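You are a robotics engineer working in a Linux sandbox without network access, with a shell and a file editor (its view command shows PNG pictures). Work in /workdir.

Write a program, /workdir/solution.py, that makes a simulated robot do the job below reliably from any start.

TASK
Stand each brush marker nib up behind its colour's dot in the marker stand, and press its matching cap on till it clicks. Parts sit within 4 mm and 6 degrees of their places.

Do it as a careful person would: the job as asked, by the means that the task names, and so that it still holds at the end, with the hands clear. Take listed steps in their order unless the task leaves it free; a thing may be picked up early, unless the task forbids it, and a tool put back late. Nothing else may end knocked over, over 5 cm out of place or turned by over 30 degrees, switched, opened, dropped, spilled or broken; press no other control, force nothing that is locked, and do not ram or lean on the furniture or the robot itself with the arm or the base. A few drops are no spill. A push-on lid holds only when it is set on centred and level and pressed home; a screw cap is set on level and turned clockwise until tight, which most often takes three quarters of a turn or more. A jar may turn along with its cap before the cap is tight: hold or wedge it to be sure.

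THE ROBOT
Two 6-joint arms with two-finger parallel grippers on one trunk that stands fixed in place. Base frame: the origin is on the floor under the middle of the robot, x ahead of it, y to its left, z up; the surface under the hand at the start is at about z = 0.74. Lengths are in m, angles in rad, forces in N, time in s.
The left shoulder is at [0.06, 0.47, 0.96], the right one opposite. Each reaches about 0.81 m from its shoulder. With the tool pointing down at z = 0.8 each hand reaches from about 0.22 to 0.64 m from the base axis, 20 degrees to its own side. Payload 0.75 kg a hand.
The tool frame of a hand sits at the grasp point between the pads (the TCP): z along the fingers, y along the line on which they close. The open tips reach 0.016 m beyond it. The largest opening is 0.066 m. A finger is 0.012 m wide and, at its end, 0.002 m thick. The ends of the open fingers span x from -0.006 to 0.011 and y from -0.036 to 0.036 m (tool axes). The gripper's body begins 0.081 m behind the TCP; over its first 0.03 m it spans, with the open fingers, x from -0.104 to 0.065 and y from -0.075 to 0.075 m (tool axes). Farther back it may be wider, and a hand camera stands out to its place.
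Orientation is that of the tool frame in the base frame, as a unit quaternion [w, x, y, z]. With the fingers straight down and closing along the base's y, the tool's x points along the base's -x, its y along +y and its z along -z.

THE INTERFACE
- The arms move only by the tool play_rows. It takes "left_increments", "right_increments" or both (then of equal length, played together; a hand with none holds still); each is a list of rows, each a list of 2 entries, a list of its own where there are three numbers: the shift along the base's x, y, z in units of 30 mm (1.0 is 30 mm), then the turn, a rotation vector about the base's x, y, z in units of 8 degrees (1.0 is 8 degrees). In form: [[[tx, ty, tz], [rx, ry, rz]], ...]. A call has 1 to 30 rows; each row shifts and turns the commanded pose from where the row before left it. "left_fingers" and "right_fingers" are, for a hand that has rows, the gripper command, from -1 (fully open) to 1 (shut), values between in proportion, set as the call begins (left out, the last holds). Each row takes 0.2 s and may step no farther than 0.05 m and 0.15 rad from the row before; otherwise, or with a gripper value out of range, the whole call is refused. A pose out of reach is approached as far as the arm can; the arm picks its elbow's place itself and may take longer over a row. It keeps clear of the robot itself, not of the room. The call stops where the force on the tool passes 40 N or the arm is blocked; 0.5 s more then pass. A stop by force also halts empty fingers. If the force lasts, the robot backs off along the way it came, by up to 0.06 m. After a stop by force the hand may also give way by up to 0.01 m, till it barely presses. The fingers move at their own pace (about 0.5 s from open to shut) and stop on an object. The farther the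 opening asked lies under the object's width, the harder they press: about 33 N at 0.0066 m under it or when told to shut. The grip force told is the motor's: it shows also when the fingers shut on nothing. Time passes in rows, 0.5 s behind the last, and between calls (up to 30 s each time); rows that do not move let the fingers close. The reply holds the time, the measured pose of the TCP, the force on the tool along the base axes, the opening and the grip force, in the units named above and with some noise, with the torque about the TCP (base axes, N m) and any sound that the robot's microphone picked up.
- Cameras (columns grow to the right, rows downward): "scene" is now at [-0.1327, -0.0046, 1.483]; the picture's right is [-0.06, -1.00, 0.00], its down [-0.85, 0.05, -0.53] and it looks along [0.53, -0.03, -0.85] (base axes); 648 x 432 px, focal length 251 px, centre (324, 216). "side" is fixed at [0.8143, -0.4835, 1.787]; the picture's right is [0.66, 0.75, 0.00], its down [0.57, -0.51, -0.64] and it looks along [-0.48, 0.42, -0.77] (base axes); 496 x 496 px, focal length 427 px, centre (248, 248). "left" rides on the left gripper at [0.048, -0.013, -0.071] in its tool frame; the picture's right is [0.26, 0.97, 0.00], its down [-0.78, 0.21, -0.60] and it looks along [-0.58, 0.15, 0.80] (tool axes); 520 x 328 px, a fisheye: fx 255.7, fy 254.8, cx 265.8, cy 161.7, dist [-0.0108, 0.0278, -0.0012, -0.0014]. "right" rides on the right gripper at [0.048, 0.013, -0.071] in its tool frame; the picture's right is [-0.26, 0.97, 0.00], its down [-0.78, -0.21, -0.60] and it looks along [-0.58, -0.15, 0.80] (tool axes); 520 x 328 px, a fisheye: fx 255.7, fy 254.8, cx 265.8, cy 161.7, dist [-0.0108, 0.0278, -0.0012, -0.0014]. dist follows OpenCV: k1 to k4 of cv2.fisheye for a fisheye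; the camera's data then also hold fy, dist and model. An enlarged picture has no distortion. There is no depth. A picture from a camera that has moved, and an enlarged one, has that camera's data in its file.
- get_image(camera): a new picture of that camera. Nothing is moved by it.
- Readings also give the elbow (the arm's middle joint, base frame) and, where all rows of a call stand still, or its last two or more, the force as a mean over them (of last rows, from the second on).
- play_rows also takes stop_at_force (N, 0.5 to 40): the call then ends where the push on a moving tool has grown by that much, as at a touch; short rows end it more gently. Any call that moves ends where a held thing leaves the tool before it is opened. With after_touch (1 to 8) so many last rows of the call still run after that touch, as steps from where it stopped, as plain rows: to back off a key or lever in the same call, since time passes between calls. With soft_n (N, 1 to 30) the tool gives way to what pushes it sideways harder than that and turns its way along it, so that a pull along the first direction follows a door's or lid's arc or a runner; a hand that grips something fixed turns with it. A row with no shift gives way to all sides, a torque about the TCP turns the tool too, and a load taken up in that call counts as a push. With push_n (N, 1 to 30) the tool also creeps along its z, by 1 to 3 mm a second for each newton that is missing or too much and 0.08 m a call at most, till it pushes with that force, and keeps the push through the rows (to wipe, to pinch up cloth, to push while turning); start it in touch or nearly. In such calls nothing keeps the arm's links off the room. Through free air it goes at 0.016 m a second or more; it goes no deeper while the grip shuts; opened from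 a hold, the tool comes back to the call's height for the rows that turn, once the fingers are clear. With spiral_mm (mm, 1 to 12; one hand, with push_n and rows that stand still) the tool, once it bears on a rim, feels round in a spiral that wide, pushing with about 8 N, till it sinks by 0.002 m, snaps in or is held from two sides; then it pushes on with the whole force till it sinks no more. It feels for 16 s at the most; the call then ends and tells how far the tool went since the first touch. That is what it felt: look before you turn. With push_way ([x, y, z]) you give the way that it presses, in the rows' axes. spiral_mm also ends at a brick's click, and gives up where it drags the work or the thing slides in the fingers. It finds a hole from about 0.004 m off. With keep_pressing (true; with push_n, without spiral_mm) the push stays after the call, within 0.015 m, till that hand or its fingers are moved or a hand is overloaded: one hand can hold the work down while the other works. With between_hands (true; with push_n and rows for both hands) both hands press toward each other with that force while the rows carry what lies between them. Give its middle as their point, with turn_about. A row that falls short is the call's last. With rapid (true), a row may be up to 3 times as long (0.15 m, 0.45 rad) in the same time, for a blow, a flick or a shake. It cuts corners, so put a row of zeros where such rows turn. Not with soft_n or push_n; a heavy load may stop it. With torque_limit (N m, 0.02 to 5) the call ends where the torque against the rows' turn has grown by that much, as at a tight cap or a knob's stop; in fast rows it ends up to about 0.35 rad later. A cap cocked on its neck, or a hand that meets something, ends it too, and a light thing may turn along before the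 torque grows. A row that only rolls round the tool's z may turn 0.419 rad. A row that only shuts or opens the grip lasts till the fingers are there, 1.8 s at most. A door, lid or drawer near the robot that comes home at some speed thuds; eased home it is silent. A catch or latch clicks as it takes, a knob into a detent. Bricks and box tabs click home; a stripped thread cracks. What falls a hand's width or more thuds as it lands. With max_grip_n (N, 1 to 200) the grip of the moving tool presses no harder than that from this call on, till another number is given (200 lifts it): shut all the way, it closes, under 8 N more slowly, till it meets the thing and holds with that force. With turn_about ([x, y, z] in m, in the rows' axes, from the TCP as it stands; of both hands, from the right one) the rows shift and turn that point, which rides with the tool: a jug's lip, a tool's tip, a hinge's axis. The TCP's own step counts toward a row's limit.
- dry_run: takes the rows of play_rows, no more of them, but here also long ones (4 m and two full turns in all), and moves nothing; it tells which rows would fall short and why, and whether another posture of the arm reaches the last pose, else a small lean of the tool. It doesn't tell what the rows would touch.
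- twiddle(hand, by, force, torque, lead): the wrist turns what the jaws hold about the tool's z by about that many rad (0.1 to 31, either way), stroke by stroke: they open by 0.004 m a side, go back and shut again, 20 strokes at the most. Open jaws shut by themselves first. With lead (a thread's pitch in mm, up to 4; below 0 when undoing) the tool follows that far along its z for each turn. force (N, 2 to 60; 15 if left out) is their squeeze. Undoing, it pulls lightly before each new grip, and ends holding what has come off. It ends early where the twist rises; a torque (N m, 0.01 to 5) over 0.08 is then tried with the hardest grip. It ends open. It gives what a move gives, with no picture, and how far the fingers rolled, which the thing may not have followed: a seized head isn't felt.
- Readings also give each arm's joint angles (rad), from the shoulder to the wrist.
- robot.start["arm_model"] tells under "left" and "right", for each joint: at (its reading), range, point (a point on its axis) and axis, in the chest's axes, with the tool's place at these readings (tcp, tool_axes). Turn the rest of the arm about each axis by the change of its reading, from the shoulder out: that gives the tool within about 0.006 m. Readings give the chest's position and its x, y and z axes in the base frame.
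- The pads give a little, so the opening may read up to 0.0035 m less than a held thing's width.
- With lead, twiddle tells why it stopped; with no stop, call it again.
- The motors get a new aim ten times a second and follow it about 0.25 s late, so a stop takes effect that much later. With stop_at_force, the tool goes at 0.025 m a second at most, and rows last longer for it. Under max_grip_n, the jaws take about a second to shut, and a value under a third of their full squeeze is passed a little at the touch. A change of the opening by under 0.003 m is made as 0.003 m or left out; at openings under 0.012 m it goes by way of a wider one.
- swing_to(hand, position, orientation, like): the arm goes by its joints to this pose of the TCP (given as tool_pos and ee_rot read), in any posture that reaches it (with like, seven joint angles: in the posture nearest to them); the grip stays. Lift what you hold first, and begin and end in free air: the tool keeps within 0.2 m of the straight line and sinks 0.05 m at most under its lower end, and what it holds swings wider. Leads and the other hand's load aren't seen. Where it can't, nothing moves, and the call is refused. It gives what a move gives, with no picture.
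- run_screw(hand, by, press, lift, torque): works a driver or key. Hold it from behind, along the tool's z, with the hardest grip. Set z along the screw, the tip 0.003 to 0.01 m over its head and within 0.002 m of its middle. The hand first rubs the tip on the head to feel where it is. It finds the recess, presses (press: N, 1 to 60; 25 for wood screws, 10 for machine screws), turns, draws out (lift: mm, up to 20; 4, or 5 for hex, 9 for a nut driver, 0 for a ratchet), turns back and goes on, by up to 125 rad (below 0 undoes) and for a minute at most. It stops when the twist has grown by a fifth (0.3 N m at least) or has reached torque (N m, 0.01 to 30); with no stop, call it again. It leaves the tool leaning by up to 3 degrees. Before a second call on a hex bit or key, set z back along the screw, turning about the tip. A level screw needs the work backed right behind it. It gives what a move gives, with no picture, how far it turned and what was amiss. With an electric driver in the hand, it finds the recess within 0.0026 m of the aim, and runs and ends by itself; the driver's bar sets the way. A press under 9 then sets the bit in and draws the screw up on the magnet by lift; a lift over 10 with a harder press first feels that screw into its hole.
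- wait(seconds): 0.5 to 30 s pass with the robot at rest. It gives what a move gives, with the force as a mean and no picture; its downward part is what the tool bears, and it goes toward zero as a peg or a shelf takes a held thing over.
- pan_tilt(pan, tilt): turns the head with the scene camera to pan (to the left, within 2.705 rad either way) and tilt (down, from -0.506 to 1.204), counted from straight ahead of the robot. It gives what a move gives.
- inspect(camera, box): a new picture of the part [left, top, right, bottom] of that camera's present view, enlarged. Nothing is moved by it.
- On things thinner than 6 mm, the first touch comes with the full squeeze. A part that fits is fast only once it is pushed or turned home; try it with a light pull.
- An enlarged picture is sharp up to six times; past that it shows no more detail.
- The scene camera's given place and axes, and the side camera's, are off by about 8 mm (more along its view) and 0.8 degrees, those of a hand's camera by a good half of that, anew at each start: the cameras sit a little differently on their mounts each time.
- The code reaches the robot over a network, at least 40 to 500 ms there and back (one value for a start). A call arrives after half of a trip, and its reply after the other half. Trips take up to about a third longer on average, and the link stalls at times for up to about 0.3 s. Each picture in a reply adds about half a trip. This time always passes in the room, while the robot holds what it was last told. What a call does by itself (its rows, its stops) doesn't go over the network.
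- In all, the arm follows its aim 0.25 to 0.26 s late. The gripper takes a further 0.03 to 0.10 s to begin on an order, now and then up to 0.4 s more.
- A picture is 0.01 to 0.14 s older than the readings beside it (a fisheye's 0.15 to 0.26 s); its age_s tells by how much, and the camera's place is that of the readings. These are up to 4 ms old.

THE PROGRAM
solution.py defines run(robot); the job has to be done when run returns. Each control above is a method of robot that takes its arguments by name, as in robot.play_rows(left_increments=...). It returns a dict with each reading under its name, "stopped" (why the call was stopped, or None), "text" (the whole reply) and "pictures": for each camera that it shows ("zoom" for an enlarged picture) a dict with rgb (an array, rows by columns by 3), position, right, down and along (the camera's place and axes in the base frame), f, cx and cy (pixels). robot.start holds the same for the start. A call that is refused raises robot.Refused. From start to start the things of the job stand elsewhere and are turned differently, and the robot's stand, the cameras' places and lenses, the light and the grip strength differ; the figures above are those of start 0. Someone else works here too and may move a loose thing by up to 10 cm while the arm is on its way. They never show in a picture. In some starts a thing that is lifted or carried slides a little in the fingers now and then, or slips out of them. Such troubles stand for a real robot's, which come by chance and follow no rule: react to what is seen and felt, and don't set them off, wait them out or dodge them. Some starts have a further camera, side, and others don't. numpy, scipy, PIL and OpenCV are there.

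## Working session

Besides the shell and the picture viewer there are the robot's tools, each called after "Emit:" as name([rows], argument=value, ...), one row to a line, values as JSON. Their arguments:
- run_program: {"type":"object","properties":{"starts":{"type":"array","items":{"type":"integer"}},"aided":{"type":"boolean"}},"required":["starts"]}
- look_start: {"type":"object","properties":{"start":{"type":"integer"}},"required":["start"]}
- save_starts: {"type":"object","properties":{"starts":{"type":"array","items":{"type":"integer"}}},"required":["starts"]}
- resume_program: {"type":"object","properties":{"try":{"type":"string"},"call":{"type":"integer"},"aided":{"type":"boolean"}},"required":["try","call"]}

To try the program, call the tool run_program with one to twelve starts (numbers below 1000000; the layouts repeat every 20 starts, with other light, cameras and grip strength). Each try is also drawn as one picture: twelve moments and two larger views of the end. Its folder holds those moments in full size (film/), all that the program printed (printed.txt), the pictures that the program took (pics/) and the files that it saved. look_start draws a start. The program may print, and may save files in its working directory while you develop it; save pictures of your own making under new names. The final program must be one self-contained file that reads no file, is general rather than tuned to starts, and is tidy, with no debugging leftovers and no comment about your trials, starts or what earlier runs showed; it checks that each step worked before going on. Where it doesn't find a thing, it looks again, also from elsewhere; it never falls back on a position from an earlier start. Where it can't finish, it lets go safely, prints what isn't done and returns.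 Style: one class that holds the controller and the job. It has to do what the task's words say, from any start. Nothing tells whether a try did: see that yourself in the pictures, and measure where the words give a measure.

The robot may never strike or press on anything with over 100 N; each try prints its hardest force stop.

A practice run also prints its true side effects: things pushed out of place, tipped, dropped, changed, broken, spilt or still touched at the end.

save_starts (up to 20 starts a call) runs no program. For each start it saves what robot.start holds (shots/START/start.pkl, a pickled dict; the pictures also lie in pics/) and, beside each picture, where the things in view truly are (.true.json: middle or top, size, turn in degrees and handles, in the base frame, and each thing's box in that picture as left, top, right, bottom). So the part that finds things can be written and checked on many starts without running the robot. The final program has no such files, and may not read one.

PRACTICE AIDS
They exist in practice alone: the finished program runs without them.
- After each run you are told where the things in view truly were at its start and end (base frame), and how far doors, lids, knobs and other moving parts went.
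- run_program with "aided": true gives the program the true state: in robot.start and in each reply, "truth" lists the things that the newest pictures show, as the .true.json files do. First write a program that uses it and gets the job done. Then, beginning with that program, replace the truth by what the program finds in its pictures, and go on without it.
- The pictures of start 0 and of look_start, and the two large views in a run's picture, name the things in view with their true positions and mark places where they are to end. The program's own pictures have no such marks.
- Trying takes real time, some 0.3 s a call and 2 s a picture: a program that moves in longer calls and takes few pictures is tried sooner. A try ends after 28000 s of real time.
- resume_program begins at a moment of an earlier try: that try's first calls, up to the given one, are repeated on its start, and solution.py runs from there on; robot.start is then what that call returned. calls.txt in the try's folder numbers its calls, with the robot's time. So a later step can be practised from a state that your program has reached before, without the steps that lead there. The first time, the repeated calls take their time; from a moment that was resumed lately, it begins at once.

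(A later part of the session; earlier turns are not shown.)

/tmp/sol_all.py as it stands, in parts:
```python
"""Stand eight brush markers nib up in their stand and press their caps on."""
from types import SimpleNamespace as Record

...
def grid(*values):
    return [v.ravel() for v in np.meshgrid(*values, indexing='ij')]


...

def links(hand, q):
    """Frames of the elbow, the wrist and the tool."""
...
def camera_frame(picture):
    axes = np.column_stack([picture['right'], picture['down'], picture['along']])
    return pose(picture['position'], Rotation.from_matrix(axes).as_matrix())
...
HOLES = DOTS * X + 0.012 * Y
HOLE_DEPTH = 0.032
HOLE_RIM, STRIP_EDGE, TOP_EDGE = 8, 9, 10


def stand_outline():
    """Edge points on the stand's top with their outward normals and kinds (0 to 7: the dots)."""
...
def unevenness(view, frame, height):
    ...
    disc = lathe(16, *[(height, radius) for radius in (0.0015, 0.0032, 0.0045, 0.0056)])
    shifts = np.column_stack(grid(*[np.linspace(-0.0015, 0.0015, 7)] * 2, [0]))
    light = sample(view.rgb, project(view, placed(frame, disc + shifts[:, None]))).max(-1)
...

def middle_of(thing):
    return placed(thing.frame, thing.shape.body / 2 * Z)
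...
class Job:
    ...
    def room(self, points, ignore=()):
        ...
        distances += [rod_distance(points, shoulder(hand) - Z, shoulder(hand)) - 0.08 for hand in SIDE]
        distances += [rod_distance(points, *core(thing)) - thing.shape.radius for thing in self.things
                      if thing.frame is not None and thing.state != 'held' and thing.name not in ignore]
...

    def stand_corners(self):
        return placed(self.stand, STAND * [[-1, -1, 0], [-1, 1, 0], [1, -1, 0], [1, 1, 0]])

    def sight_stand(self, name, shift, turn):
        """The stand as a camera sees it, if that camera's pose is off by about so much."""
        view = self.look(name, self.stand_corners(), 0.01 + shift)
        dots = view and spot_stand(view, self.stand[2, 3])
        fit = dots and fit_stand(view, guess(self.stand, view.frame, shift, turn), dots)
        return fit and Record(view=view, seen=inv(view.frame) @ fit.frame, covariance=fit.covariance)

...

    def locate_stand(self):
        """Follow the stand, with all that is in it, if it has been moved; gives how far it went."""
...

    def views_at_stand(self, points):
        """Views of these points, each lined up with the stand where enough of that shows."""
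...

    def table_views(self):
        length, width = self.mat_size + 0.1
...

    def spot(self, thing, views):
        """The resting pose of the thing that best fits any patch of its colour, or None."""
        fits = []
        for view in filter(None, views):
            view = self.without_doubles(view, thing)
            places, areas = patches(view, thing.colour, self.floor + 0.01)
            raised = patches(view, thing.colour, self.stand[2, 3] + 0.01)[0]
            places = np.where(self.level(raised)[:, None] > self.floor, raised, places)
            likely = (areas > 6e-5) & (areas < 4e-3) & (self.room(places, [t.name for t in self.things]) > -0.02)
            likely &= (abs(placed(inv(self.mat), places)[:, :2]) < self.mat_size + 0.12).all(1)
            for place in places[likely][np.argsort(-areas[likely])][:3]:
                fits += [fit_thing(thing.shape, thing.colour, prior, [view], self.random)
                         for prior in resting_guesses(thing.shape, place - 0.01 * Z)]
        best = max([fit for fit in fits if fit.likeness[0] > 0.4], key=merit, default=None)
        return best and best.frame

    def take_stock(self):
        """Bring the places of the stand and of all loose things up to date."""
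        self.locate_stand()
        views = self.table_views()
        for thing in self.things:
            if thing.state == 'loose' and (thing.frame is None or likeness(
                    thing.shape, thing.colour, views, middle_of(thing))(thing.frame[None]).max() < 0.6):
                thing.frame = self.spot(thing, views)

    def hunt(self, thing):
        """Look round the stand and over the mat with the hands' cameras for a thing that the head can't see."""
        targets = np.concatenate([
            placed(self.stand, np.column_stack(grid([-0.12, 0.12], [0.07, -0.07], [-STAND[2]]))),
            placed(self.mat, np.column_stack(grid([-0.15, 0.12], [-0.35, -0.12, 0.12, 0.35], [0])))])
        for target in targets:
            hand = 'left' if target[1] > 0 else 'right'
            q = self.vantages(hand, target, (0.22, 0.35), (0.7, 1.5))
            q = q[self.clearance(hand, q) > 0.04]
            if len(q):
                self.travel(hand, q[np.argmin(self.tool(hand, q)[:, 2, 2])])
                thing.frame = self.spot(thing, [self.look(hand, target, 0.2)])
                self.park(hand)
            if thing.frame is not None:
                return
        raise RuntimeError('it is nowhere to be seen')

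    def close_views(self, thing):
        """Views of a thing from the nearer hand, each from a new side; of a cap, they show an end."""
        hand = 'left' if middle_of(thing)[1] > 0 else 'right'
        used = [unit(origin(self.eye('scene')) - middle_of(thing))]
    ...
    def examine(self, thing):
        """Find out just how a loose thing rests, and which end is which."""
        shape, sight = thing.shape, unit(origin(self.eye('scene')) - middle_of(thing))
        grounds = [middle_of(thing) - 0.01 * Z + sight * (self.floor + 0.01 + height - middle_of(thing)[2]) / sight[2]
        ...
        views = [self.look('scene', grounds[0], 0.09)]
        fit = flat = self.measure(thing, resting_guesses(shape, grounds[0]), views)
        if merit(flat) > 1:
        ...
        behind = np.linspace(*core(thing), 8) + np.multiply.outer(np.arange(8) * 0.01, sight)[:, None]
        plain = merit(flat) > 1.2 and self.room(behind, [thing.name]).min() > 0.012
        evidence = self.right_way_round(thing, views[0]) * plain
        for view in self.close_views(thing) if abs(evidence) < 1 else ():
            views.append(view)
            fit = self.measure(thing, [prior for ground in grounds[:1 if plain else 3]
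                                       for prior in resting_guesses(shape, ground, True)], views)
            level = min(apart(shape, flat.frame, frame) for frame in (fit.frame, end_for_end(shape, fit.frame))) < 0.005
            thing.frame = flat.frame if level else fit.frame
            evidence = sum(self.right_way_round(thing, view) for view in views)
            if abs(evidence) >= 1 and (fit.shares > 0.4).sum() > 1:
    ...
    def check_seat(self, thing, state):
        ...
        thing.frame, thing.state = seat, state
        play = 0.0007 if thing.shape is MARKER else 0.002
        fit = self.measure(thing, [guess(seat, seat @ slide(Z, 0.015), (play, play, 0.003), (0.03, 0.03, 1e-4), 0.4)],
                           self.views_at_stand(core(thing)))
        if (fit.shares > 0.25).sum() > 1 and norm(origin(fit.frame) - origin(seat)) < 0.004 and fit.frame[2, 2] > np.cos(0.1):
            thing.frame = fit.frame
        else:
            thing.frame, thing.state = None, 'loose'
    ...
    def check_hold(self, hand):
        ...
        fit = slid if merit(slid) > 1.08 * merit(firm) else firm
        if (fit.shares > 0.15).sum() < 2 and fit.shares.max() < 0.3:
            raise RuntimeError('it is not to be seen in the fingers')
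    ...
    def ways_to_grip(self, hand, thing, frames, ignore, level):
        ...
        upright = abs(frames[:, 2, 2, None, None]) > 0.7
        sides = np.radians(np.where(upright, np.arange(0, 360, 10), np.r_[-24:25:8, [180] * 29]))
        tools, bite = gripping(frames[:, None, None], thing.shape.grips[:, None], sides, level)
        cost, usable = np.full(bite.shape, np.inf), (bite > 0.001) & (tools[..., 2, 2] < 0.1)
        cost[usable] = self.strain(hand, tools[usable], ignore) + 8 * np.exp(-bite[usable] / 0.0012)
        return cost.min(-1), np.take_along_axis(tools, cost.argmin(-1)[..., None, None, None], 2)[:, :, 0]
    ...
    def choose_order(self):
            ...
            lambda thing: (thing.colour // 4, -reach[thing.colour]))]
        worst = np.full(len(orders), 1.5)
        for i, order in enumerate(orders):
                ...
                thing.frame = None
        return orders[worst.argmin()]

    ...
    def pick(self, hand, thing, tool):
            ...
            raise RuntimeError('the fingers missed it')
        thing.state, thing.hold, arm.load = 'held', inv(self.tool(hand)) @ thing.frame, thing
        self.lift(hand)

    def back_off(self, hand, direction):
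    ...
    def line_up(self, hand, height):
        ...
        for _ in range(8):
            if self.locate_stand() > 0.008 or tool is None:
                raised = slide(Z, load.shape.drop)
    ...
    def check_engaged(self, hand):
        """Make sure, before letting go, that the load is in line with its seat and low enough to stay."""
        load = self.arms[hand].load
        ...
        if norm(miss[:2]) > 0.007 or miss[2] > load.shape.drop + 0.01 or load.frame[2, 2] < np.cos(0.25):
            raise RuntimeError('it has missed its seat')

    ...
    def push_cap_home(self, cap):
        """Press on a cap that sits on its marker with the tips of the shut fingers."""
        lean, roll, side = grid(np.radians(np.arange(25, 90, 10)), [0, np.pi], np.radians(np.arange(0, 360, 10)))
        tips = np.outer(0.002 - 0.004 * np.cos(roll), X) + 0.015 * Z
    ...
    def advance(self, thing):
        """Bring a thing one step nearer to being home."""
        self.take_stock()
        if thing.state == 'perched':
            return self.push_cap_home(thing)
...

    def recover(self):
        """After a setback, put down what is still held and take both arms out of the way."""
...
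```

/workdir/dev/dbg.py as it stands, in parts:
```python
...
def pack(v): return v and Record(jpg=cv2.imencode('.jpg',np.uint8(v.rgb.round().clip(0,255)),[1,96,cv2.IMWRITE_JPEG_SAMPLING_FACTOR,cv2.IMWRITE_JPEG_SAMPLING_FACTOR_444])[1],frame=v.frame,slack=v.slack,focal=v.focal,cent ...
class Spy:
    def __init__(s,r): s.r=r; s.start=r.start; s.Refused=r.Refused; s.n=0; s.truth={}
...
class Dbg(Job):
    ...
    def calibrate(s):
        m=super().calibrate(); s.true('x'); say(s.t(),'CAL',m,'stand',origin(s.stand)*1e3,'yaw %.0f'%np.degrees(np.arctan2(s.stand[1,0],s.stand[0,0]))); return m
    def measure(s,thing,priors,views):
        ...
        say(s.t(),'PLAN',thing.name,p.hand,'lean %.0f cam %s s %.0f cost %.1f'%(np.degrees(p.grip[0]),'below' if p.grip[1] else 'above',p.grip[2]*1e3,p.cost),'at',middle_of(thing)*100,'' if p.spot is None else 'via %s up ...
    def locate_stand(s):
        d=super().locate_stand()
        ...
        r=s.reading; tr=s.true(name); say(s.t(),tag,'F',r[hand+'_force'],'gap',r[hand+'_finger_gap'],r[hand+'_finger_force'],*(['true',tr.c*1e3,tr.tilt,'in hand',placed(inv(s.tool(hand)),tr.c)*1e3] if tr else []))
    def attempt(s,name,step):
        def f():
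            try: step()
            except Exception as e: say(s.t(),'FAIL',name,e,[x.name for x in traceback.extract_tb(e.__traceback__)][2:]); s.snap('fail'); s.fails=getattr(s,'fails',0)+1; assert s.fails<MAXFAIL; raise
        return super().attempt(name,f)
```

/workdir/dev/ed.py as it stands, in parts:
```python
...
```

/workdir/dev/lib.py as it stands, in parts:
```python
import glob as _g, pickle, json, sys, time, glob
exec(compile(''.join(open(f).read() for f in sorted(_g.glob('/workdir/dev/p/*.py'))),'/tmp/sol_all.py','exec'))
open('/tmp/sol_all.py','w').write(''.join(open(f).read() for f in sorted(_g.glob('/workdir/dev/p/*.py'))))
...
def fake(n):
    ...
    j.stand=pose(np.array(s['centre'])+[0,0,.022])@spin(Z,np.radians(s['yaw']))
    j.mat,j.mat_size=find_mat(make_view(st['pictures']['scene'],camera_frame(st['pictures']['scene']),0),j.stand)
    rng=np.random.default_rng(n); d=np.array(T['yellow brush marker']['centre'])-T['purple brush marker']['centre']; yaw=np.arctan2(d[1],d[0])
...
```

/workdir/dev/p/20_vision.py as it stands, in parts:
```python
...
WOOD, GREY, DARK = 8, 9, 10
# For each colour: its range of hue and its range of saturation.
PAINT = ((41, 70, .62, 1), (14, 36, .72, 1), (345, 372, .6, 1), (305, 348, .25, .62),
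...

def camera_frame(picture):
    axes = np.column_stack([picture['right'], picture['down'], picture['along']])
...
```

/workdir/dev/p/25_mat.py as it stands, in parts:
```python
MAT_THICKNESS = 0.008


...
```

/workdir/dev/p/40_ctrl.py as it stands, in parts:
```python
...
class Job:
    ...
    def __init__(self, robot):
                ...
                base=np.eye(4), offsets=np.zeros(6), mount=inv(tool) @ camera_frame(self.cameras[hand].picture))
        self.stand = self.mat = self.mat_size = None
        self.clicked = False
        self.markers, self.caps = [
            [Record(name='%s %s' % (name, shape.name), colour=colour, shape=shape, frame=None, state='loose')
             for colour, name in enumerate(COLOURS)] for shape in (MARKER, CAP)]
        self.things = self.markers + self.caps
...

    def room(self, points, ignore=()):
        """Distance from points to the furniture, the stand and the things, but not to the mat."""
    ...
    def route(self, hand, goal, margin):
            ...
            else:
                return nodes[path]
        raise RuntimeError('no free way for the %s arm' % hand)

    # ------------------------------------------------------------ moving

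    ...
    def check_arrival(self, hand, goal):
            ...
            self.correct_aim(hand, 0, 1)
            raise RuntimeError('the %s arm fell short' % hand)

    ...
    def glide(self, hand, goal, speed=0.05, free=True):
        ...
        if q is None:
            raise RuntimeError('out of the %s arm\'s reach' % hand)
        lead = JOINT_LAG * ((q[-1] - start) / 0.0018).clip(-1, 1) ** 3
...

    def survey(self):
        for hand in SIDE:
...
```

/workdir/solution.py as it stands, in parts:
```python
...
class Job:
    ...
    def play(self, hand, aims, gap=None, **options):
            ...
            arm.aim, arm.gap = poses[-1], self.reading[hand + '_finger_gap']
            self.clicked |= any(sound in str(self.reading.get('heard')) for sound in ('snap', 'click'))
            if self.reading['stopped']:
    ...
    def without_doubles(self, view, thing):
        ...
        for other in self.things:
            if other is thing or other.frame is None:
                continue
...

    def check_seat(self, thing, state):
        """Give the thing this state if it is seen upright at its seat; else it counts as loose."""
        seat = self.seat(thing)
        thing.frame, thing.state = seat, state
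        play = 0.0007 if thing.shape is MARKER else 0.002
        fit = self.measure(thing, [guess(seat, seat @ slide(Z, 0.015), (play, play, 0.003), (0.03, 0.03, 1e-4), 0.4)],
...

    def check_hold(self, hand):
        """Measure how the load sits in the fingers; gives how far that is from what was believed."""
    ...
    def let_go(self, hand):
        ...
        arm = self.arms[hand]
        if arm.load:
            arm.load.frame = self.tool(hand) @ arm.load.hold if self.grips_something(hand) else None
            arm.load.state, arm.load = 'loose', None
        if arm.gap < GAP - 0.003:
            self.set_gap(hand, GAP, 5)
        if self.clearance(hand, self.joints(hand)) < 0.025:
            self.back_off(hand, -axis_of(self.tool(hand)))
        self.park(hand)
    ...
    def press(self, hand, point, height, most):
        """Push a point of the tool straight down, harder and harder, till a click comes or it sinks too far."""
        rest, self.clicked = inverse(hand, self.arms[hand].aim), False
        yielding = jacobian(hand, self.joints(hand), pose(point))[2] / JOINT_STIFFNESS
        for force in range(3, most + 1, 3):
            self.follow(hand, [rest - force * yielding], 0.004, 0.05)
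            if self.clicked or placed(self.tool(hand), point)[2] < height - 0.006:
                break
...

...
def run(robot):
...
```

```bash
cd /workdir && cat > /tmp/e.py <<'E'
exec(open('/workdir/dev/ed.py').read())
cut("# For each colour: its range of hue","def camera_frame",'''# For each colour, its ranges of hue and of saturation: in plain light, and where it gleams.
PAINT = ((41, 70, .62, 1), (14, 36, .72, 1), (345, 372, .6, 1), (305, 348, .25, .62),
         (252, 295, .42, 1), (210, 248, .55, 1), (168, 200, .55, 1), (95, 150, .42, 1))
GLEAM = ((45, 70, .42, 1), (10, 22, .45, 1), (351, 368, .42, 1), (305, 345, .22, .62),
         (252, 295, .32, 1), (215, 248, .38, 1), (172, 200, .4, 1), (105, 150, .33, 1))


def classify(rgb):
    hue, saturation, value = cv2.split(cv2.cvtColor(rgb, cv2.COLOR_RGB2HSV))
    labels = np.full(hue.shape, GREY, np.uint8)
    labels[(hue > 10) & (hue < 50) & (saturation > 0.25)] = WOOD
    for ranges, lit in ((GLEAM, value > 120), (PAINT, True)):
        for colour, (first, last, low, high) in enumerate(ranges):
            in_hue = (hue >= first) & (hue < last) | (hue < last - 360)
            labels[in_hue & (saturation > low) & (saturation <= high) & lit] = colour
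    labels[value < 22] = DARK
    return labels


''')
sub("MAT_THICKNESS = 0.008\n","TABLE_HEIGHT, MAT_THICKNESS = 0.74, 0.008\n")
sub("self.stand = self.mat = self.mat_size = None","self.stand = self.mat = self.mat_size = self.order = None")
sub("""            [Record(name='%s %s' % (name, shape.name), colour=colour, shape=shape, frame=None, state='loose')
""","""            [Record(name=f'{name} {shape.name}', colour=colour, shape=shape, frame=None, state='loose', tries=0)
""")
sub('''    def room(self, points, ignore=()):''','''    def ground(self, eye, point):
        """The spot that a thing rests on if the eye sees it toward this point."""
        for height in self.floor + np.array([STAND[2], 0, -MAT_THICKNESS]):
            place = eye + (point - eye) * (height + 0.01 - eye[2]) / (point[2] - eye[2])
            if self.level(place) > height - 0.001:
                break
        return place - 0.01 * Z

    def room(self, points, ignore=()):''')
sub("""                return nodes[path]
        raise RuntimeError('no free way for the %s arm' % hand)""","""                return nodes[path]
        if margin < 0.012:
            raise RuntimeError(f'no free way for the {hand} arm')
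        return self.route(hand, goal, margin / 2)""")
sub("raise RuntimeError('the %s arm fell short' % hand)","raise RuntimeError(f'the {hand} arm fell short')")
sub("""raise RuntimeError('out of the %s arm\\'s reach' % hand)""","raise RuntimeError(f'out of reach for the {hand} arm')")
cut("    def survey(self):",None,'''    def clear_view(self):
        """Take both arms, which start high above the table, out to the sides."""
        for hand in SIDE:
            self.follow(hand, [self.rest_posture(hand)], 0.035, 0.125)

    def find_stand(self):
        top = TABLE_HEIGHT + MAT_THICKNESS + STAND[2]
        for name, middle in product(self.cameras, (0, 0.25, -0.25)):
            view = self.look(name, lattice([0.2, 0.8], [middle - 0.35, middle + 0.35], [top]))
            dots = view and spot_stand(view, top)
            if dots:
                return dots.frame
        raise RuntimeError('the stand is not to be seen')

    def survey(self):
        """Find the mat, and the things on it."""
        view = self.look('scene', origin(self.stand) + lattice([-0.3, 0.3], [-0.6, 0.6], [-STAND[2]]))
        self.mat, self.mat_size = find_mat(view, self.stand)
        for thing in self.things:
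            thing.frame = None
        self.take_stock()

    def calibrate(self):
        """Find the errors of the joints and the cameras' mounts from views of the stand."""
        before, shots = self.sight_stand('scene', 0.012, 0.02), {hand: [] for hand in SIDE}
        for hand in SIDE:
            q = self.vantages(hand, origin(self.stand), (0.17, 0.45), (0.55, 1.4), 5000)
            q = q[(abs(q[:, 3]) < 1.7) & (self.clearance(hand, q) > 0.05) & (self.tool(hand, q)[:, 2, 3] < 1.1)]
            for goal in [*tour(self.joints(hand), spread_out(q, 12)), self.rest_posture(hand)]:
                self.travel(hand, goal, 0.04)
                shot = self.sight_stand(hand, 0.02, 0.08)
                if shot:
                    shots[hand].append(Record(q=self.joints(hand), **vars(shot)))
                now = self.sight_stand('scene', 0.06, 0.02)
                if before and now and norm(placed(now.seen, CORNERS) - placed(before.seen, CORNERS), axis=1).max() > 0.012:
                    raise RuntimeError('the stand has been moved')
            if len(shots[hand]) < 7 or not (before and now):
                raise RuntimeError('the stand was not seen well enough')
        mounts = {hand: arm.mount for hand, arm in self.arms.items()}
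        stand, errors, misfit = adjust(shots, mounts, self.stand)
        if misfit > 1.8:
            raise RuntimeError('the views of the stand do not agree')
        for hand, arm in self.arms.items():
            arm.base, arm.offsets, self.cameras[hand].fix = errors[hand]
        self.stand, head = stand, self.cameras['scene']
        head.fix = inv(camera_frame(head.picture)) @ stand @ inv(before.seen)

    def get_ready(self):
        if self.mat is None:
            self.clear_view()
        else:
            self.recover()
        self.stand = self.find_stand()
        self.survey()
        self.calibrate()
        self.survey()
''')
E
python3 /tmp/e.py; grep -h " CAL " runs/0*/log.txt | cut -c1-40
```

```text
125/60 CAL 1.3437015738079898 stand [472
125/60 CAL 1.1049319252617316 stand [472
133/59 CAL 1.0640464017397084 stand [570
136/61 CAL 0.9298936688562325 stand [403
122/59 CAL 0.8148728845252929 stand [540
130/61 CAL 1.0699103457055474 stand [459
134/59 CAL 0.9498305862333442 stand [570
114/58 CAL 0.9984617165352973 stand [493
136/61 CAL 1.079927962834284 stand [566.
118/60 CAL 1.2349045077034828 stand [565
125/59 CAL 1.085140188070336 stand [449.
122/59 CAL 1.9488708417905451 stand [520
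```

```bash
cd /workdir && cat > /tmp/e.py <<'E'
exec(open('/workdir/dev/ed.py').read())
import re
cut("            q = q[(abs(q[:, 3]) < 1.7)","        mounts = {hand",'''            q = q[(abs(q[:, 3]) < 1.7) & (self.clearance(hand, q) > 0.06) & (self.tool(hand, q)[:, 2, 3] < 1.1)]
            for goal in [*tour(self.joints(hand), spread_out(q, 12)), self.rest_posture(hand)]:
                self.travel(hand, goal, 0.055)
                shot = self.sight_stand(hand, 0.02, 0.08)
                if shot:
                    shots[hand].append(Record(q=self.joints(hand), **vars(shot)))
            after = self.sight_stand('scene', 0.012, 0.02)
            if len(shots[hand]) < 7 or not (before and after) or stand_shift(before.seen, after.seen) > 0.006:
                raise RuntimeError('the stand was moved or hidden')
''')
sub("if misfit > 1.8:","if misfit > 3:")
sub('''    return [v.ravel() for v in np.meshgrid(*values, indexing='ij')]
''','''    """Every combination of the values, one in a row."""
    return np.array(list(product(*values)), float)
''')
sub("from types import","from itertools import product\nfrom types import")
sub("lean, roll, side = grid(np.radians(np.arange(25, 90, 10)), [0, np.pi], np.radians(np.arange(0, 360, 10)))","lean, roll, side = np.radians(grid(range(25, 90, 10), [0, 180], range(0, 360, 10))).T")
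cut("    def stand_corners(self):","    def sight_stand","")
sub("HOLE_DEPTH = 0.032\n","HOLE_DEPTH = 0.032\nCORNERS = STAND * grid([-1, 1], [-1, 1], [0])\n")
sub("def stand_outline():",'''def stand_shift(a, b):
    """How far the stand's corners are apart in two poses."""
    return norm(placed(a, CORNERS) - placed(b, CORNERS), axis=1).max()


def stand_outline():''')
sub("return fit and Record(view=view, seen=","return fit and Record(seen=")
def unstack(s):
    while 'np.column_stack(grid(' in s:
        i=s.index('np.column_stack(grid('); k=i+len('np.column_stack('); d=1; e=k
        while d: d+={'(':1,')':-1}.get(s[e],0); e+=1
        s=s[:i]+s[k:e-1]+s[e:]
    return s.replace('lattice(','grid(').replace('self.stand_corners()','placed(self.stand, CORNERS)')
for f in glob.glob('/workdir/dev/p/*.py'):
    s=unstack(open(f).read()); open(f,'w').write(s)
cut("    def locate_stand(self):","    def views_at_stand",'''    def follow_stand(self):
        """Follow the stand, with all that is in it, if it has been moved; gives how far it went."""
        for name, margin in product(self.cameras, (0.02, 0.15)):
            view = self.look(name, placed(self.stand, CORNERS), margin)
            dots = view and spot_stand(view, self.stand[2, 3])
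            fit = dots and fit_stand(view, guess(dots.frame, dots.frame, (0.01, 0.01, 0), (0, 0, 0.1)), dots)
            if fit:
                break
        else:
            raise RuntimeError('the stand is not to be seen')
        distance = stand_shift(self.stand, fit.frame)
        if name == 'scene' or distance > 0.008:
            for thing in self.things:
                if thing.state in ('perched', 'home'):
                    thing.frame = fit.frame @ inv(self.stand) @ thing.frame
            self.stand = fit.frame
        if distance > 0.02:
            self.order = self.choose_order()
        return distance

''')
cut("    def table_views(self):","    def close_views",'''    def spot(self, thing, views):
        """The resting pose of the thing that best fits any patch of its colour, or None."""
        fits = []
        for view in filter(None, views):
            view = self.without_doubles(view, thing)
            places, areas = patches(view, thing.colour, self.floor + 0.01)
            likely = (areas > 6e-5) & (areas < 4e-3) & (self.furniture_room(places) > -0.02)
            for place in places[likely][np.argsort(-areas[likely])][:3]:
                fits += [fit_thing(thing.shape, thing.colour, prior, [view], self.random)
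                         for prior in resting_guesses(thing.shape, self.ground(origin(view.frame), place))]
        best = max([fit for fit in fits if fit.likeness[0] > 0.3 and merit(fit) > 0.9], key=merit, default=None)
        return best and best.frame

    def take_stock(self):
        """Bring the places of all loose things up to date."""
        length, width = self.mat_size + 0.1
        views = [self.look('scene', placed(self.mat, grid([-length, length], [-0.08 * side, width * side], [0])))
                 for side in SIDE.values()]
        for thing in self.things:
            if thing.state == 'loose' and (thing.frame is None or likeness(
                    thing.shape, thing.colour, views, middle_of(thing))(thing.frame[None]).max() < 0.6):
                thing.frame = self.spot(thing, views)

    def hunt(self, thing):
        """Search all round the mat with the head's camera, then behind the stand and all over with the hands'."""
        beside = placed(self.stand, grid([-0.12, 0.12], [0.07, -0.07], [-STAND[2]]))
        around = placed(self.mat, grid([-0.2, 0.12], [-0.15, 0.15, -0.45, 0.45], [0]))
        thing.frame = self.spot(thing, [self.look('scene', target, 0.25) for target in around])
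        for target in [*beside, *around]:
            if thing.frame is not None:
                return
            hand = nearer_hand(target)
            q = self.vantages(hand, target, (0.22, 0.35), (0.7, 1.5))
            q = q[self.clearance(hand, q) > 0.04]
            if len(q):
                self.travel(hand, q[np.argmin(self.tool(hand, q)[:, 2, 2])])
                thing.frame = self.spot(thing, [self.look(hand, target, 0.2)])
                self.park(hand)
        if thing.frame is None:
            raise RuntimeError('it is nowhere to be seen')

''')
sub("hand = 'left' if middle_of(thing)[1] > 0 else 'right'","hand = nearer_hand(middle_of(thing))")
sub("def links(hand, q):","""def nearer_hand(point):
    return 'left' if point[1] > 0 else 'right'


def links(hand, q):""")
cut("    def room(self, points, ignore=()):","        distances += [rod_distance(points, *core",'''    def furniture_room(self, points):
        """Distance from points to the card that leans behind the mat, and to the robot's trunk and shoulders."""
        x, y, z = np.moveaxis(placed(inv(self.mat), points), -1, 0)
        card = np.max([0.87 * (self.mat_size[0] - x) + 0.5 * z, abs(y) - 0.26, z - 0.28], 0)
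        trunk = box_distance(points, np.array([-0.11, 0, 0.6]), np.array([0.3, 0.6, 0.235]))
        shoulders = [rod_distance(points, shoulder(hand) - Z, shoulder(hand)) - 0.08 for hand in SIDE]
        return np.min([card, trunk, *shoulders], 0)

    def room(self, points, ignore=()):
        """Distance from points to the furniture, the stand and the things, but not to the mat."""
        distances = [self.furniture_room(points), box_distance(placed(inv(self.stand), points), -STAND[2] * Z, STAND)]
''')
cut("        shape, sight = thing.shape, unit(","        fit = flat =",'''        shape, eye = thing.shape, origin(self.eye('scene'))
        ground, sight = self.ground(eye, middle_of(thing)), unit(eye - middle_of(thing))
        grounds = [ground + sight * (self.floor + height - ground[2]) / sight[2] for height in (0, 0.022, 0.044)]
        views = [self.look('scene', ground, 0.09)]
''')
sub("resting_guesses(shape, grounds[0]), views)","resting_guesses(shape, ground), views)")
sub("        plain = merit(flat) > 1.2 and self.room(behind, [thing.name]).min() > 0.012\n","""        plain = (merit(flat) > 1.2 and self.room(behind, [thing.name]).min() > 0.012
                 and np.ptp(self.level(core(thing))) == 0)
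""")
sub("""            fit = self.measure(thing, [prior for ground in grounds[:1 if plain else 3]
                                       for prior in resting_guesses(shape, ground, True)], views)
            level = min(apart(shape, flat.frame, frame) for frame in (fit.frame, end_for_end(shape, fit.frame))) < 0.005
            thing.frame = flat.frame if level else fit.frame
""","""            fit = self.measure(thing, [prior for place in ([ground] if plain else grounds)
                                       for prior in resting_guesses(shape, place, askew=True)], views)
            off_level = min(apart(shape, flat.frame, frame) for frame in (fit.frame, end_for_end(shape, fit.frame)))
            thing.frame = flat.frame if off_level < 0.005 else fit.frame
""")
cut("        play = 0.0007 if thing.shape","            thing.frame = fit.frame\n        else:",'''        play = 0.0007 if thing.shape is MARKER else 0.002
        prior = guess(seat, seat @ slide(Z, 0.015), (play, play, 1.5 * play), (0.03, 0.03, 0), 0.4)
        fit = self.measure(thing, [prior], self.views_at_stand(core(thing)))
        if fit.shares.sum() > 0.45 and norm(origin(fit.frame) - origin(seat)) < 0.006 and tilt(fit.frame) < 0.1:
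''')
sub("def middle_of(thing):","""def tilt(frame):
    return np.arccos(min(frame[2, 2], 1))


def middle_of(thing):""")
sub("if (fit.shares > 0.15).sum() < 2 and fit.shares.max() < 0.3:","if fit.shares.sum() < 0.4:")
sub("""        sides = np.radians(np.where(upright, np.arange(0, 360, 10), np.r_[-24:25:8, [180] * 29]))
""","""        sides = np.radians(np.arange(-176, 180, 8))
""")
sub("""        cost, usable = np.full(bite.shape, np.inf), (bite > 0.001) & (tools[..., 2, 2] < 0.1)
""","""        usable = (upright | (abs(sides) < 0.45)) & (bite > 0.001) & (tools[..., 2, 2] < 0.1)
        cost = np.full(bite.shape, np.inf)
""")
cut("        worst = np.full(len(orders), 1.5)","        return orders[worst.argmin()]",'''        worst, known = np.full(len(orders), 1.5), [thing.frame for thing in self.things]
        for i, order in enumerate(orders):
            for thing in order:
                thing.frame = None
            for thing in order:
                thing.frame = self.seat(thing)
                worst[i] = max(worst[i], min(self.ways_to_seat(hand, thing).min() for hand in SIDE))
        for thing, frame in zip(self.things, known):
            thing.frame = frame
''')
sub("if self.locate_stand() > 0.008","if self.follow_stand() > 0.008")
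cut('''        """Make sure, before letting go, that the load is in line''',"            raise RuntimeError('it has missed",'''        """Make sure, before letting go, that the load is still in line with its seat."""
        load = self.arms[hand].load
        self.check_hold(hand)
        if norm((origin(load.frame) - origin(self.seat(load)))[:2]) > 0.007 or tilt(load.frame) > 0.25:
''')
sub('''being home."""
        self.take_stock()''','''being home."""
        self.follow_stand()
        self.take_stock()''')
cut("    def recover(self):",None,'''    def lay_aside(self, hand):
        self.lift(hand)
        self.put_down(hand, self.free_spots(self.arms[hand].load))

    def recover(self):
        """After a setback, put down what is still held and take both arms out of the way."""
        for hand, arm in self.arms.items():
            load = arm.load
            if load:
                self.set_gap(hand, 0)
                if self.grips_something(hand):
                    self.attempt(load.name, self.lay_aside, hand)
            self.let_go(hand)
            if load:
                self.check_seat(load, 'home' if load.shape is MARKER or self.clicked else 'perched')

    def attempt(self, name, step, *arguments, times=1):
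        """Whether the step went through; each setback is printed."""
        for _ in range(times):
            try:
                step(*arguments)
                return True
            except (RuntimeError, ValueError, cv2.error, self.robot.Refused) as setback:
                print(f'{name}: {setback}')
        return False

    def next_thing(self):
        """The next in order; a thing that has taken six tries waits till the others have had theirs."""
        waiting = [thing for thing in self.order if thing.state != 'home' and thing.tries < 18
                   and (thing.shape is MARKER or self.markers[thing.colour].state == 'home')]
        return min(waiting, key=lambda thing: thing.tries // 6, default=None)

    def review(self):
        """Look whether all that was brought home is still there."""
        self.follow_stand()
        for marker, cap in zip(self.markers, self.caps):
            if cap.state == 'home' and not self.check_seat(cap, 'home'):
                self.check_seat(marker, 'home')

    def work(self):
        if self.attempt('getting ready', self.get_ready, times=5):
            for _ in range(2):
                for thing in iter(self.next_thing, None):
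                    thing.tries += 1
                    if not self.attempt(thing.name, self.advance, thing):
                        self.attempt('clearing the arms', self.recover, times=3)
                self.attempt('the last look', self.review, times=2)
                if not self.next_thing():
                    break
        undone = [thing.name for thing in self.things if thing.state != 'home']
        print('Not done: ' + ', '.join(undone) if undone else 'All markers stand behind their dots, caps clicked on.')
''')
sub("""        self.calibrate()
        self.survey()
""","""        self.calibrate()
        self.survey()
        self.order = self.choose_order()
""")
sub("""        thing.state, thing.hold, arm.load = 'held', inv(self.tool(hand)) @ thing.frame, thing
""","""        thing.state, thing.hold, arm.load = 'held', inv(self.tool(hand)) @ thing.frame, thing
        self.clicked = False
""")
s=open('/workdir/dev/dbg.py').read()
s=s.replace('locate_stand','follow_stand').replace("m=super().calibrate(); s.true('x'); say(s.t(),'CAL',m,","super().calibrate(); s.true('x'); say(s.t(),'CAL',MIS[-1],").replace("s.stand[0,0]))); return m","s.stand[0,0])))")
s=s.replace("class Spy:","MIS=[]; _adj=adjust\ndef adjust(*a):\n    r=_adj(*a); MIS.append(round(r[2],2)); return r\nclass Spy:")
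s=s.replace("def attempt(s,name,step):","def attempt(s,name,step,*a,**k):").replace("try: step()","try: step(*a)").replace("super().attempt(name,f)","super().attempt(name,f,**k)")
open('/workdir/dev/dbg.py','w').write(s)
E
python3 /tmp/e.py && dev/mk.sh dev/dbg.py dev/x5.py && cat > /tmp/v.py <<'E'
exec(open('/workdir/dev/lib.py').read())
rng=np.random.default_rng(0); R=[]
fs=sorted(glob.glob('/workdir/runs/01[3-5]*/m/*.pkl'))
for f in fs:
    m=pickle.load(open(f,'rb'))
    if m.who not in('pick','check_hold','examine') or not m.true or len(m.priors)>1 if hasattr(m,'priors') else 1: continue
    if m.who=='check_hold' and (m.priors[0].spread[2]>.003 or rng.random()<.5): continue
    if '015_start5/' in f: continue
    shape=MARKER if m.name.endswith('marker') else CAP
    fit=fit_thing(shape,m.colour,m.priors[0],[unj(v) for v in m.views],rng,m.state=='held')
    e=[min(norm((placed(g,shape.length/2*Z)-m.true.c)[:2]) for g in (F.frame,end_for_end(shape,F.frame)))*1e3 for F in (m.fit,fit)]
    R.append((m.who=='pick',*e,merit(m.fit),merit(fit),apart(shape,fit.frame,m.fit.frame)*1e3))
    if R[-1][-1]>2: print(f[14:],m.who,m.name,np.round(R[-1][1:],2))
R=np.array(R)
for k in (0,1): print(len(R[R[:,0]==k]),np.percentile(R[R[:,0]==k],[5,50,90,98],axis=0).round(2))
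E
python3 /tmp/v.py
```

```text
1561 solution.py
013_start2/m/012.pkl pick orange marker [0.89 1.58 1.08 1.02 2.47]
015_start26/m/008.pkl check_hold yellow marker [0.41 1.18 0.93 0.93 2.09]
015_start26/m/058.pkl check_hold pink marker [0.97 0.41 0.75 0.7  2.35]
015_start35/m/120.pkl check_hold blue marker [1.74 0.29 0.66 0.61 2.03]
015_start35/m/130.pkl check_hold teal marker [1.66 0.68 0.74 0.75 2.2 ]
107 [[0.   0.28 0.21 0.73 0.7  0.06]
 [0.   1.03 1.07 1.06 1.07 0.22]
 [0.   1.77 1.79 1.27 1.29 0.98]
 [0.   2.29 2.27 1.33 1.35 2.08]]
156 [[1.   0.48 0.48 0.91 0.97 0.  ]
 [1.   1.49 1.51 1.3  1.36 0.02]
 [1.   3.84 3.85 1.89 1.92 0.17]
 [1.   4.88 4.88 1.95 1.95 1.09]]
```

```bash
cd /workdir && cat > /tmp/e.py <<'E'
exec(open('/workdir/dev/ed.py').read())
sub("""        self.stand = self.mat = self.mat_size = self.order = None
        self.clicked = False
        self.markers, self.caps = [
            [Record(name=f'{name} {shape.name}', colour=colour, shape=shape, frame=None, state='loose', tries=0)
             for colour, name in enumerate(COLOURS)] for shape in (MARKER, CAP)]
        self.things = self.markers + self.caps
""","""        self.stand = self.mat = self.mat_size = None
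        # A thing is loose, held, perched (a cap that sits on its marker but hasn't clicked) or home.
        self.things = [Record(name=f'{name} {shape.name}', colour=colour, shape=shape, state='loose',
                              frame=None, hold=None, clicked=False, tries=0)
                       for shape in (MARKER, CAP) for colour, name in enumerate(COLOURS)]
        self.markers, self.caps = self.things[:8], self.things[8:]
        self.order, self.current = self.things, self.things[0]
""")
sub("self.clicked |= any(","self.current.clicked |= any(")
cut("    def check_seat(self, thing, state):","        play = 0.0007",'''    def check_seat(self, thing):
        """Whether the thing is seen upright at its seat; its state is set to suit."""
        seat, elsewhere = self.seat(thing), thing.frame
        thing.frame, thing.state = seat, 'perched'
''')
cut("        fit = self.measure(thing, [prior], self.views_at_stand(core(thing)))","    def check_hold",'''        fit = self.measure(thing, [prior], self.views_at_stand(core(thing)))
        if fit.shares.sum() > 0.45 and norm(origin(fit.frame) - origin(seat)) < 0.006 and tilt(fit.frame) < 0.1:
            thing.frame, thing.state = fit.frame, 'home' if thing.shape is MARKER or thing.clicked else 'perched'
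        else:
            thing.frame, thing.state = elsewhere, 'loose'
        return thing.state != 'loose'

''')
sub("""        self.clicked = False
""","""        thing.clicked = False
""")
sub("rest, self.clicked = inverse(hand, self.arms[hand].aim), False","rest = inverse(hand, self.arms[hand].aim)")
sub("""            self.follow(hand, [rest - force * yielding], 0.004, 0.05)
            if self.clicked or placed(self.tool(hand), point)[2] < height - 0.006:
                break
        self.follow(hand, [lifted(hand, self.joints(hand))], 0.008, 0.05)
        return self.clicked
""","""            if self.current.clicked or placed(self.tool(hand), point)[2] < height - 0.006:
                break
            self.follow(hand, [rest - force * yielding], 0.004, 0.05)
        self.follow(hand, [lifted(hand, self.joints(hand))], 0.008, 0.05)
""")
sub("if not self.check_seat(marker, 'home'):","if not self.check_seat(marker):")
sub("""        clicked = self.press(hand, origin(cap.hold), self.seat(cap)[2, 3], 27)
        if not clicked:""","""        self.press(hand, origin(cap.hold), self.seat(cap)[2, 3], 27)
        if not cap.clicked:""")
sub("""        if not self.check_seat(cap, 'home' if clicked else 'perched'):""","        if not self.check_seat(cap):")
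sub("        clicked = self.press(hand, tip, top[2], 33)","        self.press(hand, tip, top[2], 33)")
sub("if not self.check_seat(cap, 'home' if clicked else 'perched') or not clicked:","if not (self.check_seat(cap) and cap.clicked):")
sub("""        self.take_stock()
        if thing.state == 'perched':
            return self.push_cap_home(thing)
""","""        if thing.tries > 1 and self.check_seat(thing):
            if thing.state == 'perched':
                self.push_cap_home(thing)
            return
        self.take_stock()
""")
cut("            load = arm.load\n            if load:","    def attempt",'''            if arm.load:
                self.set_gap(hand, 0)
                if self.grips_something(hand):
                    self.attempt(arm.load.name, self.lay_aside, hand)
            self.let_go(hand)

''')
sub("""not self.check_seat(cap, 'home'):
                self.check_seat(marker, 'home')""","""not self.check_seat(cap):
                self.check_seat(marker)""")
sub("""        seat, elsewhere = self.seat(thing), thing.frame
        thing.frame, thing.state = seat, 'perched'
""","""        seat = self.seat(thing)
        seated = Record(**{**vars(thing), 'frame': seat, 'state': 'home'})
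""")
sub("fit = self.measure(thing, [prior], self.views_at_stand(core(thing)))","fit = self.measure(seated, [prior], self.views_at_stand(core(seated)))")
sub("            thing.frame, thing.state = elsewhere, 'loose'\n","            thing.state = 'loose'\n")
sub("if other is thing or other.frame is None:","if other.name == thing.name or other.frame is None:")
E
python3 /tmp/e.py; cat > dev/x7.py <<'E'
MAXFAIL=40
class Rough(Dbg):
    """drops things on their way, presses some caps too lightly"""
    def __init__(s,r):
        super().__init__(r); s.rr=np.random.default_rng(int(abs(r.start['pictures']['scene']['rgb'].sum()))); s.dropped=set()
    def play(s,hand,aims,gap=None,**o):
        w=[f.name for f in traceback.extract_stack(limit=7)]; load=s.arms[hand].load
        if load and 'travel' in w and load.name not in s.dropped and len(aims)>4:
            s.dropped.add(load.name)
            if s.rr.random()<.55:
                k=s.rr.integers(1,len(aims)-1); super().play(hand,aims[:k],gap,**o)
                say(s.t(),'DROP',load.name,k,len(aims),placed(s.tool(hand)@load.hold,load.shape.body/2*Z)*100)
                super().play(hand,aims[k-1:k].repeat(4,0),.022); raise RuntimeError('dropped')
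        super().play(hand,aims,gap,**o)
    def press(s,hand,point,height,most):
        super().press(hand,point,height,0 if most==27 and s.rr.random()<.5 else most)
def run(robot):
    j=Rough(robot); t=time.time()
    try: j.work()
    except Exception: say(traceback.format_exc())
    say(j.t(),'END',[(t.name,t.state) for t in j.things if t.state!='home'],'real %.0f cpu %.0f'%(time.time()-t,time.process_time()))
E
dev/mk.sh dev/dbg.py dev/x7.py; cat > /tmp/v.py <<'E'
exec(open('/workdir/dev/lib.py').read())
j=fake(5); t=time.time(); o=j.choose_order(); print([x.name for x in o][:5],time.time()-t); print(j.plan(o[0]).cost, j.ground(origin(j.eye('scene')),origin(j.stand)), j.ground(origin(j.eye('scene')),np.array([.5,.6,.76])))
E
python3 /tmp/v.py; python3 -m pyflakes solution.py 2>/dev/null | head
```

```text
1576 solution.py
['pink marker', 'pink cap', 'red marker', 'red cap', 'orange marker'] 3.8033599853515625
0.7072855641555937 [0.5307 0.0042 0.792 ] [0.5083 0.6078 0.74  ]
```

Emit:
run_program(starts=[5,23,28,32], aided=true)

```text
start 5: the program ran to its end; ended at 2326 s after 1529 calls; force stops 0; side effects: none; picture: runs/016_start5/film.png
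truly, at the start (base frame, m): marker stand middle [0.54, 0.004, 0.77], turned -3.0 degrees; yellow brush marker middle [0.634, 0.324, 0.754], turned 99.0 degrees; orange brush marker middle [0.587, -0.227, 0.754], turned 79.0 degrees; red brush marker middle [0.525, 0.323, 0.754], turned 99.0 degrees; pink brush marker middle [0.475, -0.228, 0.754], turned 81.0 degrees; purple brush marker middle [0.647, -0.218, 0.754], turned 74.0 degrees; blue brush marker middle [0.476, 0.33, 0.754], turned 104.0 degrees; teal brush marker middle [0.535, -0.219, 0.754], turned 75.0 degrees; green brush marker middle [0.583, 0.332, 0.754], turned 102.0 degrees; yellow marker cap middle [0.413, -0.191, 0.765], turned 91.0 degrees; orange marker cap middle [0.408, 0.241, 0.765], turned 91.0 degrees; red marker cap middle [0.414, -0.295, 0.765], turned 91.0 degrees; pink marker cap middle [0.417, 0.334, 0.756], turned 74.0 degrees; purple marker cap middle [0.406, 0.397, 0.765], turned 91.0 degrees; blue marker cap middle [0.413, -0.243, 0.765], turned 91.0 degrees; teal marker cap middle [0.408, 0.293, 0.765], turned 91.0 degrees
truly, at the end (base frame, m): marker stand middle [0.54, 0.004, 0.77], turned -3.0 degrees; yellow brush marker middle [0.415, 0.023, 0.826], turned 5.0 degrees; orange brush marker middle [0.45, 0.021, 0.826], turned -86.0 degrees; red brush marker middle [0.487, 0.018, 0.826], turned -12.0 degrees; pink brush marker middle [0.523, 0.017, 0.826], turned -166.0 degrees; purple brush marker middle [0.647, -0.218, 0.754], turned 73.0 degrees; blue brush marker middle [0.595, 0.013, 0.826], turned -59.0 degrees; teal brush marker middle [0.63, 0.011, 0.826], turned 111.0 degrees; green brush marker middle [0.667, 0.009, 0.826], turned -49.0 degrees; yellow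 marker cap middle [0.415, 0.023, 0.883], turned -10.0 degrees; orange marker cap middle [0.45, 0.021, 0.884], turned 49.0 degrees; red marker cap middle [0.487, 0.018, 0.884], turned -90.0 degrees; pink marker cap middle [0.523, 0.017, 0.883], turned 139.0 degrees; purple marker cap middle [0.407, 0.397, 0.765], turned 91.0 degrees; blue marker cap middle [0.595, 0.014, 0.884], turned 165.0 degrees; teal marker cap middle [0.631, 0.011, 0.884], turned -24.0 degrees

start 23: the program ran to its end; ended at 1942 s after 1413 calls; force stops 0; side effects: none; picture: runs/016_start23/film.png
truly, at the start (base frame, m): marker stand middle [0.408, 0.004, 0.77], turned -107.0 degrees; yellow brush marker middle [0.49, 0.261, 0.754], turned 108.0 degrees; orange brush marker middle [0.448, -0.29, 0.754], turned 73.0 degrees; red brush marker middle [0.381, 0.259, 0.754], turned 109.0 degrees; pink brush marker middle [0.336, -0.292, 0.754], turned 75.0 degrees; purple brush marker middle [0.507, -0.281, 0.754], turned 70.0 degrees; blue brush marker middle [0.332, 0.266, 0.754], turned 114.0 degrees; teal brush marker middle [0.396, -0.283, 0.754], turned 71.0 degrees; green brush marker middle [0.44, 0.268, 0.754], turned 112.0 degrees; yellow marker cap middle [0.273, -0.256, 0.765], turned 91.0 degrees; orange marker cap middle [0.265, 0.176, 0.765], turned 91.0 degrees; red marker cap middle [0.291, -0.356, 0.756], turned -31.0 degrees; pink marker cap middle [0.28, 0.26, 0.756], turned -22.0 degrees; purple marker cap middle [0.262, 0.332, 0.765], turned 91.0 degrees; blue marker cap middle [0.274, -0.308, 0.765], turned 91.0 degrees; teal marker cap middle [0.264, 0.228, 0.765], turned 91.0 degrees
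truly, at the end (base frame, m): marker stand middle [0.408, 0.004, 0.77], turned -107.0 degrees; yellow brush marker middle [0.455, 0.122, 0.826], turned -92.0 degrees; orange brush marker middle [0.445, 0.087, 0.826], turned -106.0 degrees; red brush marker middle [0.435, 0.053, 0.826], turned 103.0 degrees; pink brush marker middle [0.424, 0.018, 0.826], turned 171.0 degrees; purple brush marker middle [0.414, -0.017, 0.826], turned -90.0 degrees; blue brush marker middle [0.403, -0.052, 0.826], turned -11.0 degrees; teal brush marker middle [0.393, -0.085, 0.826], turned 129.0 degrees; green brush marker middle [0.383, -0.12, 0.826], turned 64.0 degrees; yellow marker cap middle [0.455, 0.122, 0.883], turned -14.0 degrees; orange marker cap middle [0.446, 0.086, 0.884], turned 177.0 degrees; red marker cap middle [0.435, 0.053, 0.884], turned -120.0 degrees; pink marker cap middle [0.424, 0.018, 0.884], turned -146.0 degrees; purple marker cap middle [0.414, -0.017, 0.884], turned -166.0 degrees; blue marker cap middle [0.403, -0.051, 0.884], turned 10.0 degrees; teal marker cap middle [0.393, -0.085, 0.884], turned -149.0 degrees

start 28: the program ran to its end; ended at 2284 s after 1772 calls; force stops 1, the hardest at 40 N; side effects: none; picture: runs/016_start28/film.png
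truly, at the start (base frame, m): marker stand middle [0.42, -0.106, 0.77], turned -4.0 degrees; yellow brush marker middle [0.499, 0.221, 0.754], turned 110.0 degrees; orange brush marker middle [0.447, -0.329, 0.754], turned 63.0 degrees; red brush marker middle [0.391, 0.221, 0.754], turned 111.0 degrees; pink brush marker middle [0.335, -0.329, 0.754], turned 65.0 degrees; purple brush marker middle [0.507, -0.321, 0.754], turned 60.0 degrees; blue brush marker middle [0.341, 0.229, 0.754], turned 114.0 degrees; teal brush marker middle [0.395, -0.321, 0.754], turned 61.0 degrees; green brush marker middle [0.449, 0.229, 0.754], turned 113.0 degrees; yellow marker cap middle [0.273, -0.292, 0.765], turned 90.0 degrees; orange marker cap middle [0.273, 0.14, 0.765], turned 90.0 degrees; red marker cap middle [0.292, -0.404, 0.756], turned -174.0 degrees; pink marker cap middle [0.291, 0.241, 0.756], turned -25.0 degrees; purple marker cap middle [0.28, 0.278, 0.756], turned -141.0 degrees; blue marker cap middle [0.273, -0.344, 0.765], turned 90.0 degrees; teal marker cap middle [0.292, 0.196, 0.756], turned -173.0 degrees
truly, at the end (base frame, m): marker stand middle [0.417, -0.107, 0.77], turned -4.0 degrees; yellow brush marker middle [0.292, -0.087, 0.826], turned -35.0 degrees; orange brush marker middle [0.329, -0.09, 0.826], turned -72.0 degrees; red brush marker middle [0.365, -0.092, 0.826], turned -85.0 degrees; pink brush marker middle [0.4, -0.094, 0.826], turned -78.0 degrees; purple brush marker middle [0.436, -0.096, 0.826], turned -83.0 degrees; blue brush marker middle [0.472, -0.099, 0.826], turned 27.0 degrees; teal brush marker middle [0.526, -0.112, 0.798], turned 9.0 degrees; green brush marker middle [0.544, -0.104, 0.826], turned 81.0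 degrees; yellow marker cap middle [0.449, -0.412, 0.756], turned 12.0 degrees; orange marker cap middle [0.329, -0.09, 0.883], turned 116.0 degrees; red marker cap middle [0.202, -0.411, 0.748], turned -125.0 degrees; pink marker cap middle [0.4, -0.094, 0.884], turned 101.0 degrees; purple marker cap middle [0.436, -0.096, 0.884], turned -119.0 degrees; blue marker cap middle [0.398, -0.172, 0.755], turned 74.0 degrees; teal marker cap middle [0.504, -0.114, 0.799], turned -2.0 degrees

start 32: the program ran to its end; ended at 2377 s after 1411 calls; force stops 0; side effects: none; picture: runs/016_start32/film.png
truly, at the start (base frame, m): marker stand middle [0.417, -0.055, 0.77], turned 7.0 degrees; yellow brush marker middle [0.495, 0.182, 0.754], turned 114.0 degrees; orange brush marker middle [0.447, -0.369, 0.754], turned 68.0 degrees; red brush marker middle [0.386, 0.181, 0.754], turned 115.0 degrees; pink brush marker middle [0.334, -0.37, 0.754], turned 70.0 degrees; purple brush marker middle [0.506, -0.36, 0.754], turned 65.0 degrees; blue brush marker middle [0.337, 0.188, 0.754], turned 119.0 degrees; teal brush marker middle [0.395, -0.361, 0.754], turned 66.0 degrees; green brush marker middle [0.445, 0.189, 0.754], turned 118.0 degrees; yellow marker cap middle [0.273, -0.333, 0.765], turned 90.0 degrees; orange marker cap middle [0.269, 0.099, 0.765], turned 90.0 degrees; red marker cap middle [0.273, -0.437, 0.765], turned 90.0 degrees; pink marker cap middle [0.288, 0.185, 0.756], turned -21.0 degrees; purple marker cap middle [0.268, 0.255, 0.765], turned 90.0 degrees; blue marker cap middle [0.273, -0.385, 0.765], turned 90.0 degrees; teal marker cap middle [0.269, 0.151, 0.765], turned 90.0 degrees
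truly, at the end (base frame, m): marker stand middle [0.417, -0.055, 0.77], turned 7.0 degrees; yellow brush marker middle [0.204, -0.119, 0.746], turned -164.0 degrees; orange brush marker middle [0.326, -0.055, 0.826], turned 114.0 degrees; red brush marker middle [0.363, -0.05, 0.826], turned -99.0 degrees; pink brush marker middle [0.399, -0.046, 0.826], turned -76.0 degrees; purple brush marker middle [0.434, -0.041, 0.826], turned 78.0 degrees; blue brush marker middle [0.469, -0.036, 0.826], turned -92.0 degrees; teal brush marker middle [0.506, -0.031, 0.826], turned 94.0 degrees; green brush marker middle [0.541, -0.027, 0.826], turned -74.0 degrees; yellow marker cap middle [0.273, -0.333, 0.765], turned 90.0 degrees; orange marker cap middle [0.326, -0.055, 0.883], turned -167.0 degrees; red marker cap middle [0.363, -0.05, 0.884], turned 75.0 degrees; pink marker cap middle [0.399, -0.046, 0.884], turned -122.0 degrees; purple marker cap middle [0.434, -0.041, 0.884], turned 152.0 degrees; blue marker cap middle [0.47, -0.036, 0.884], turned 90.0 degrees; teal marker cap middle [0.506, -0.031, 0.884], turned 127.0 degrees
```

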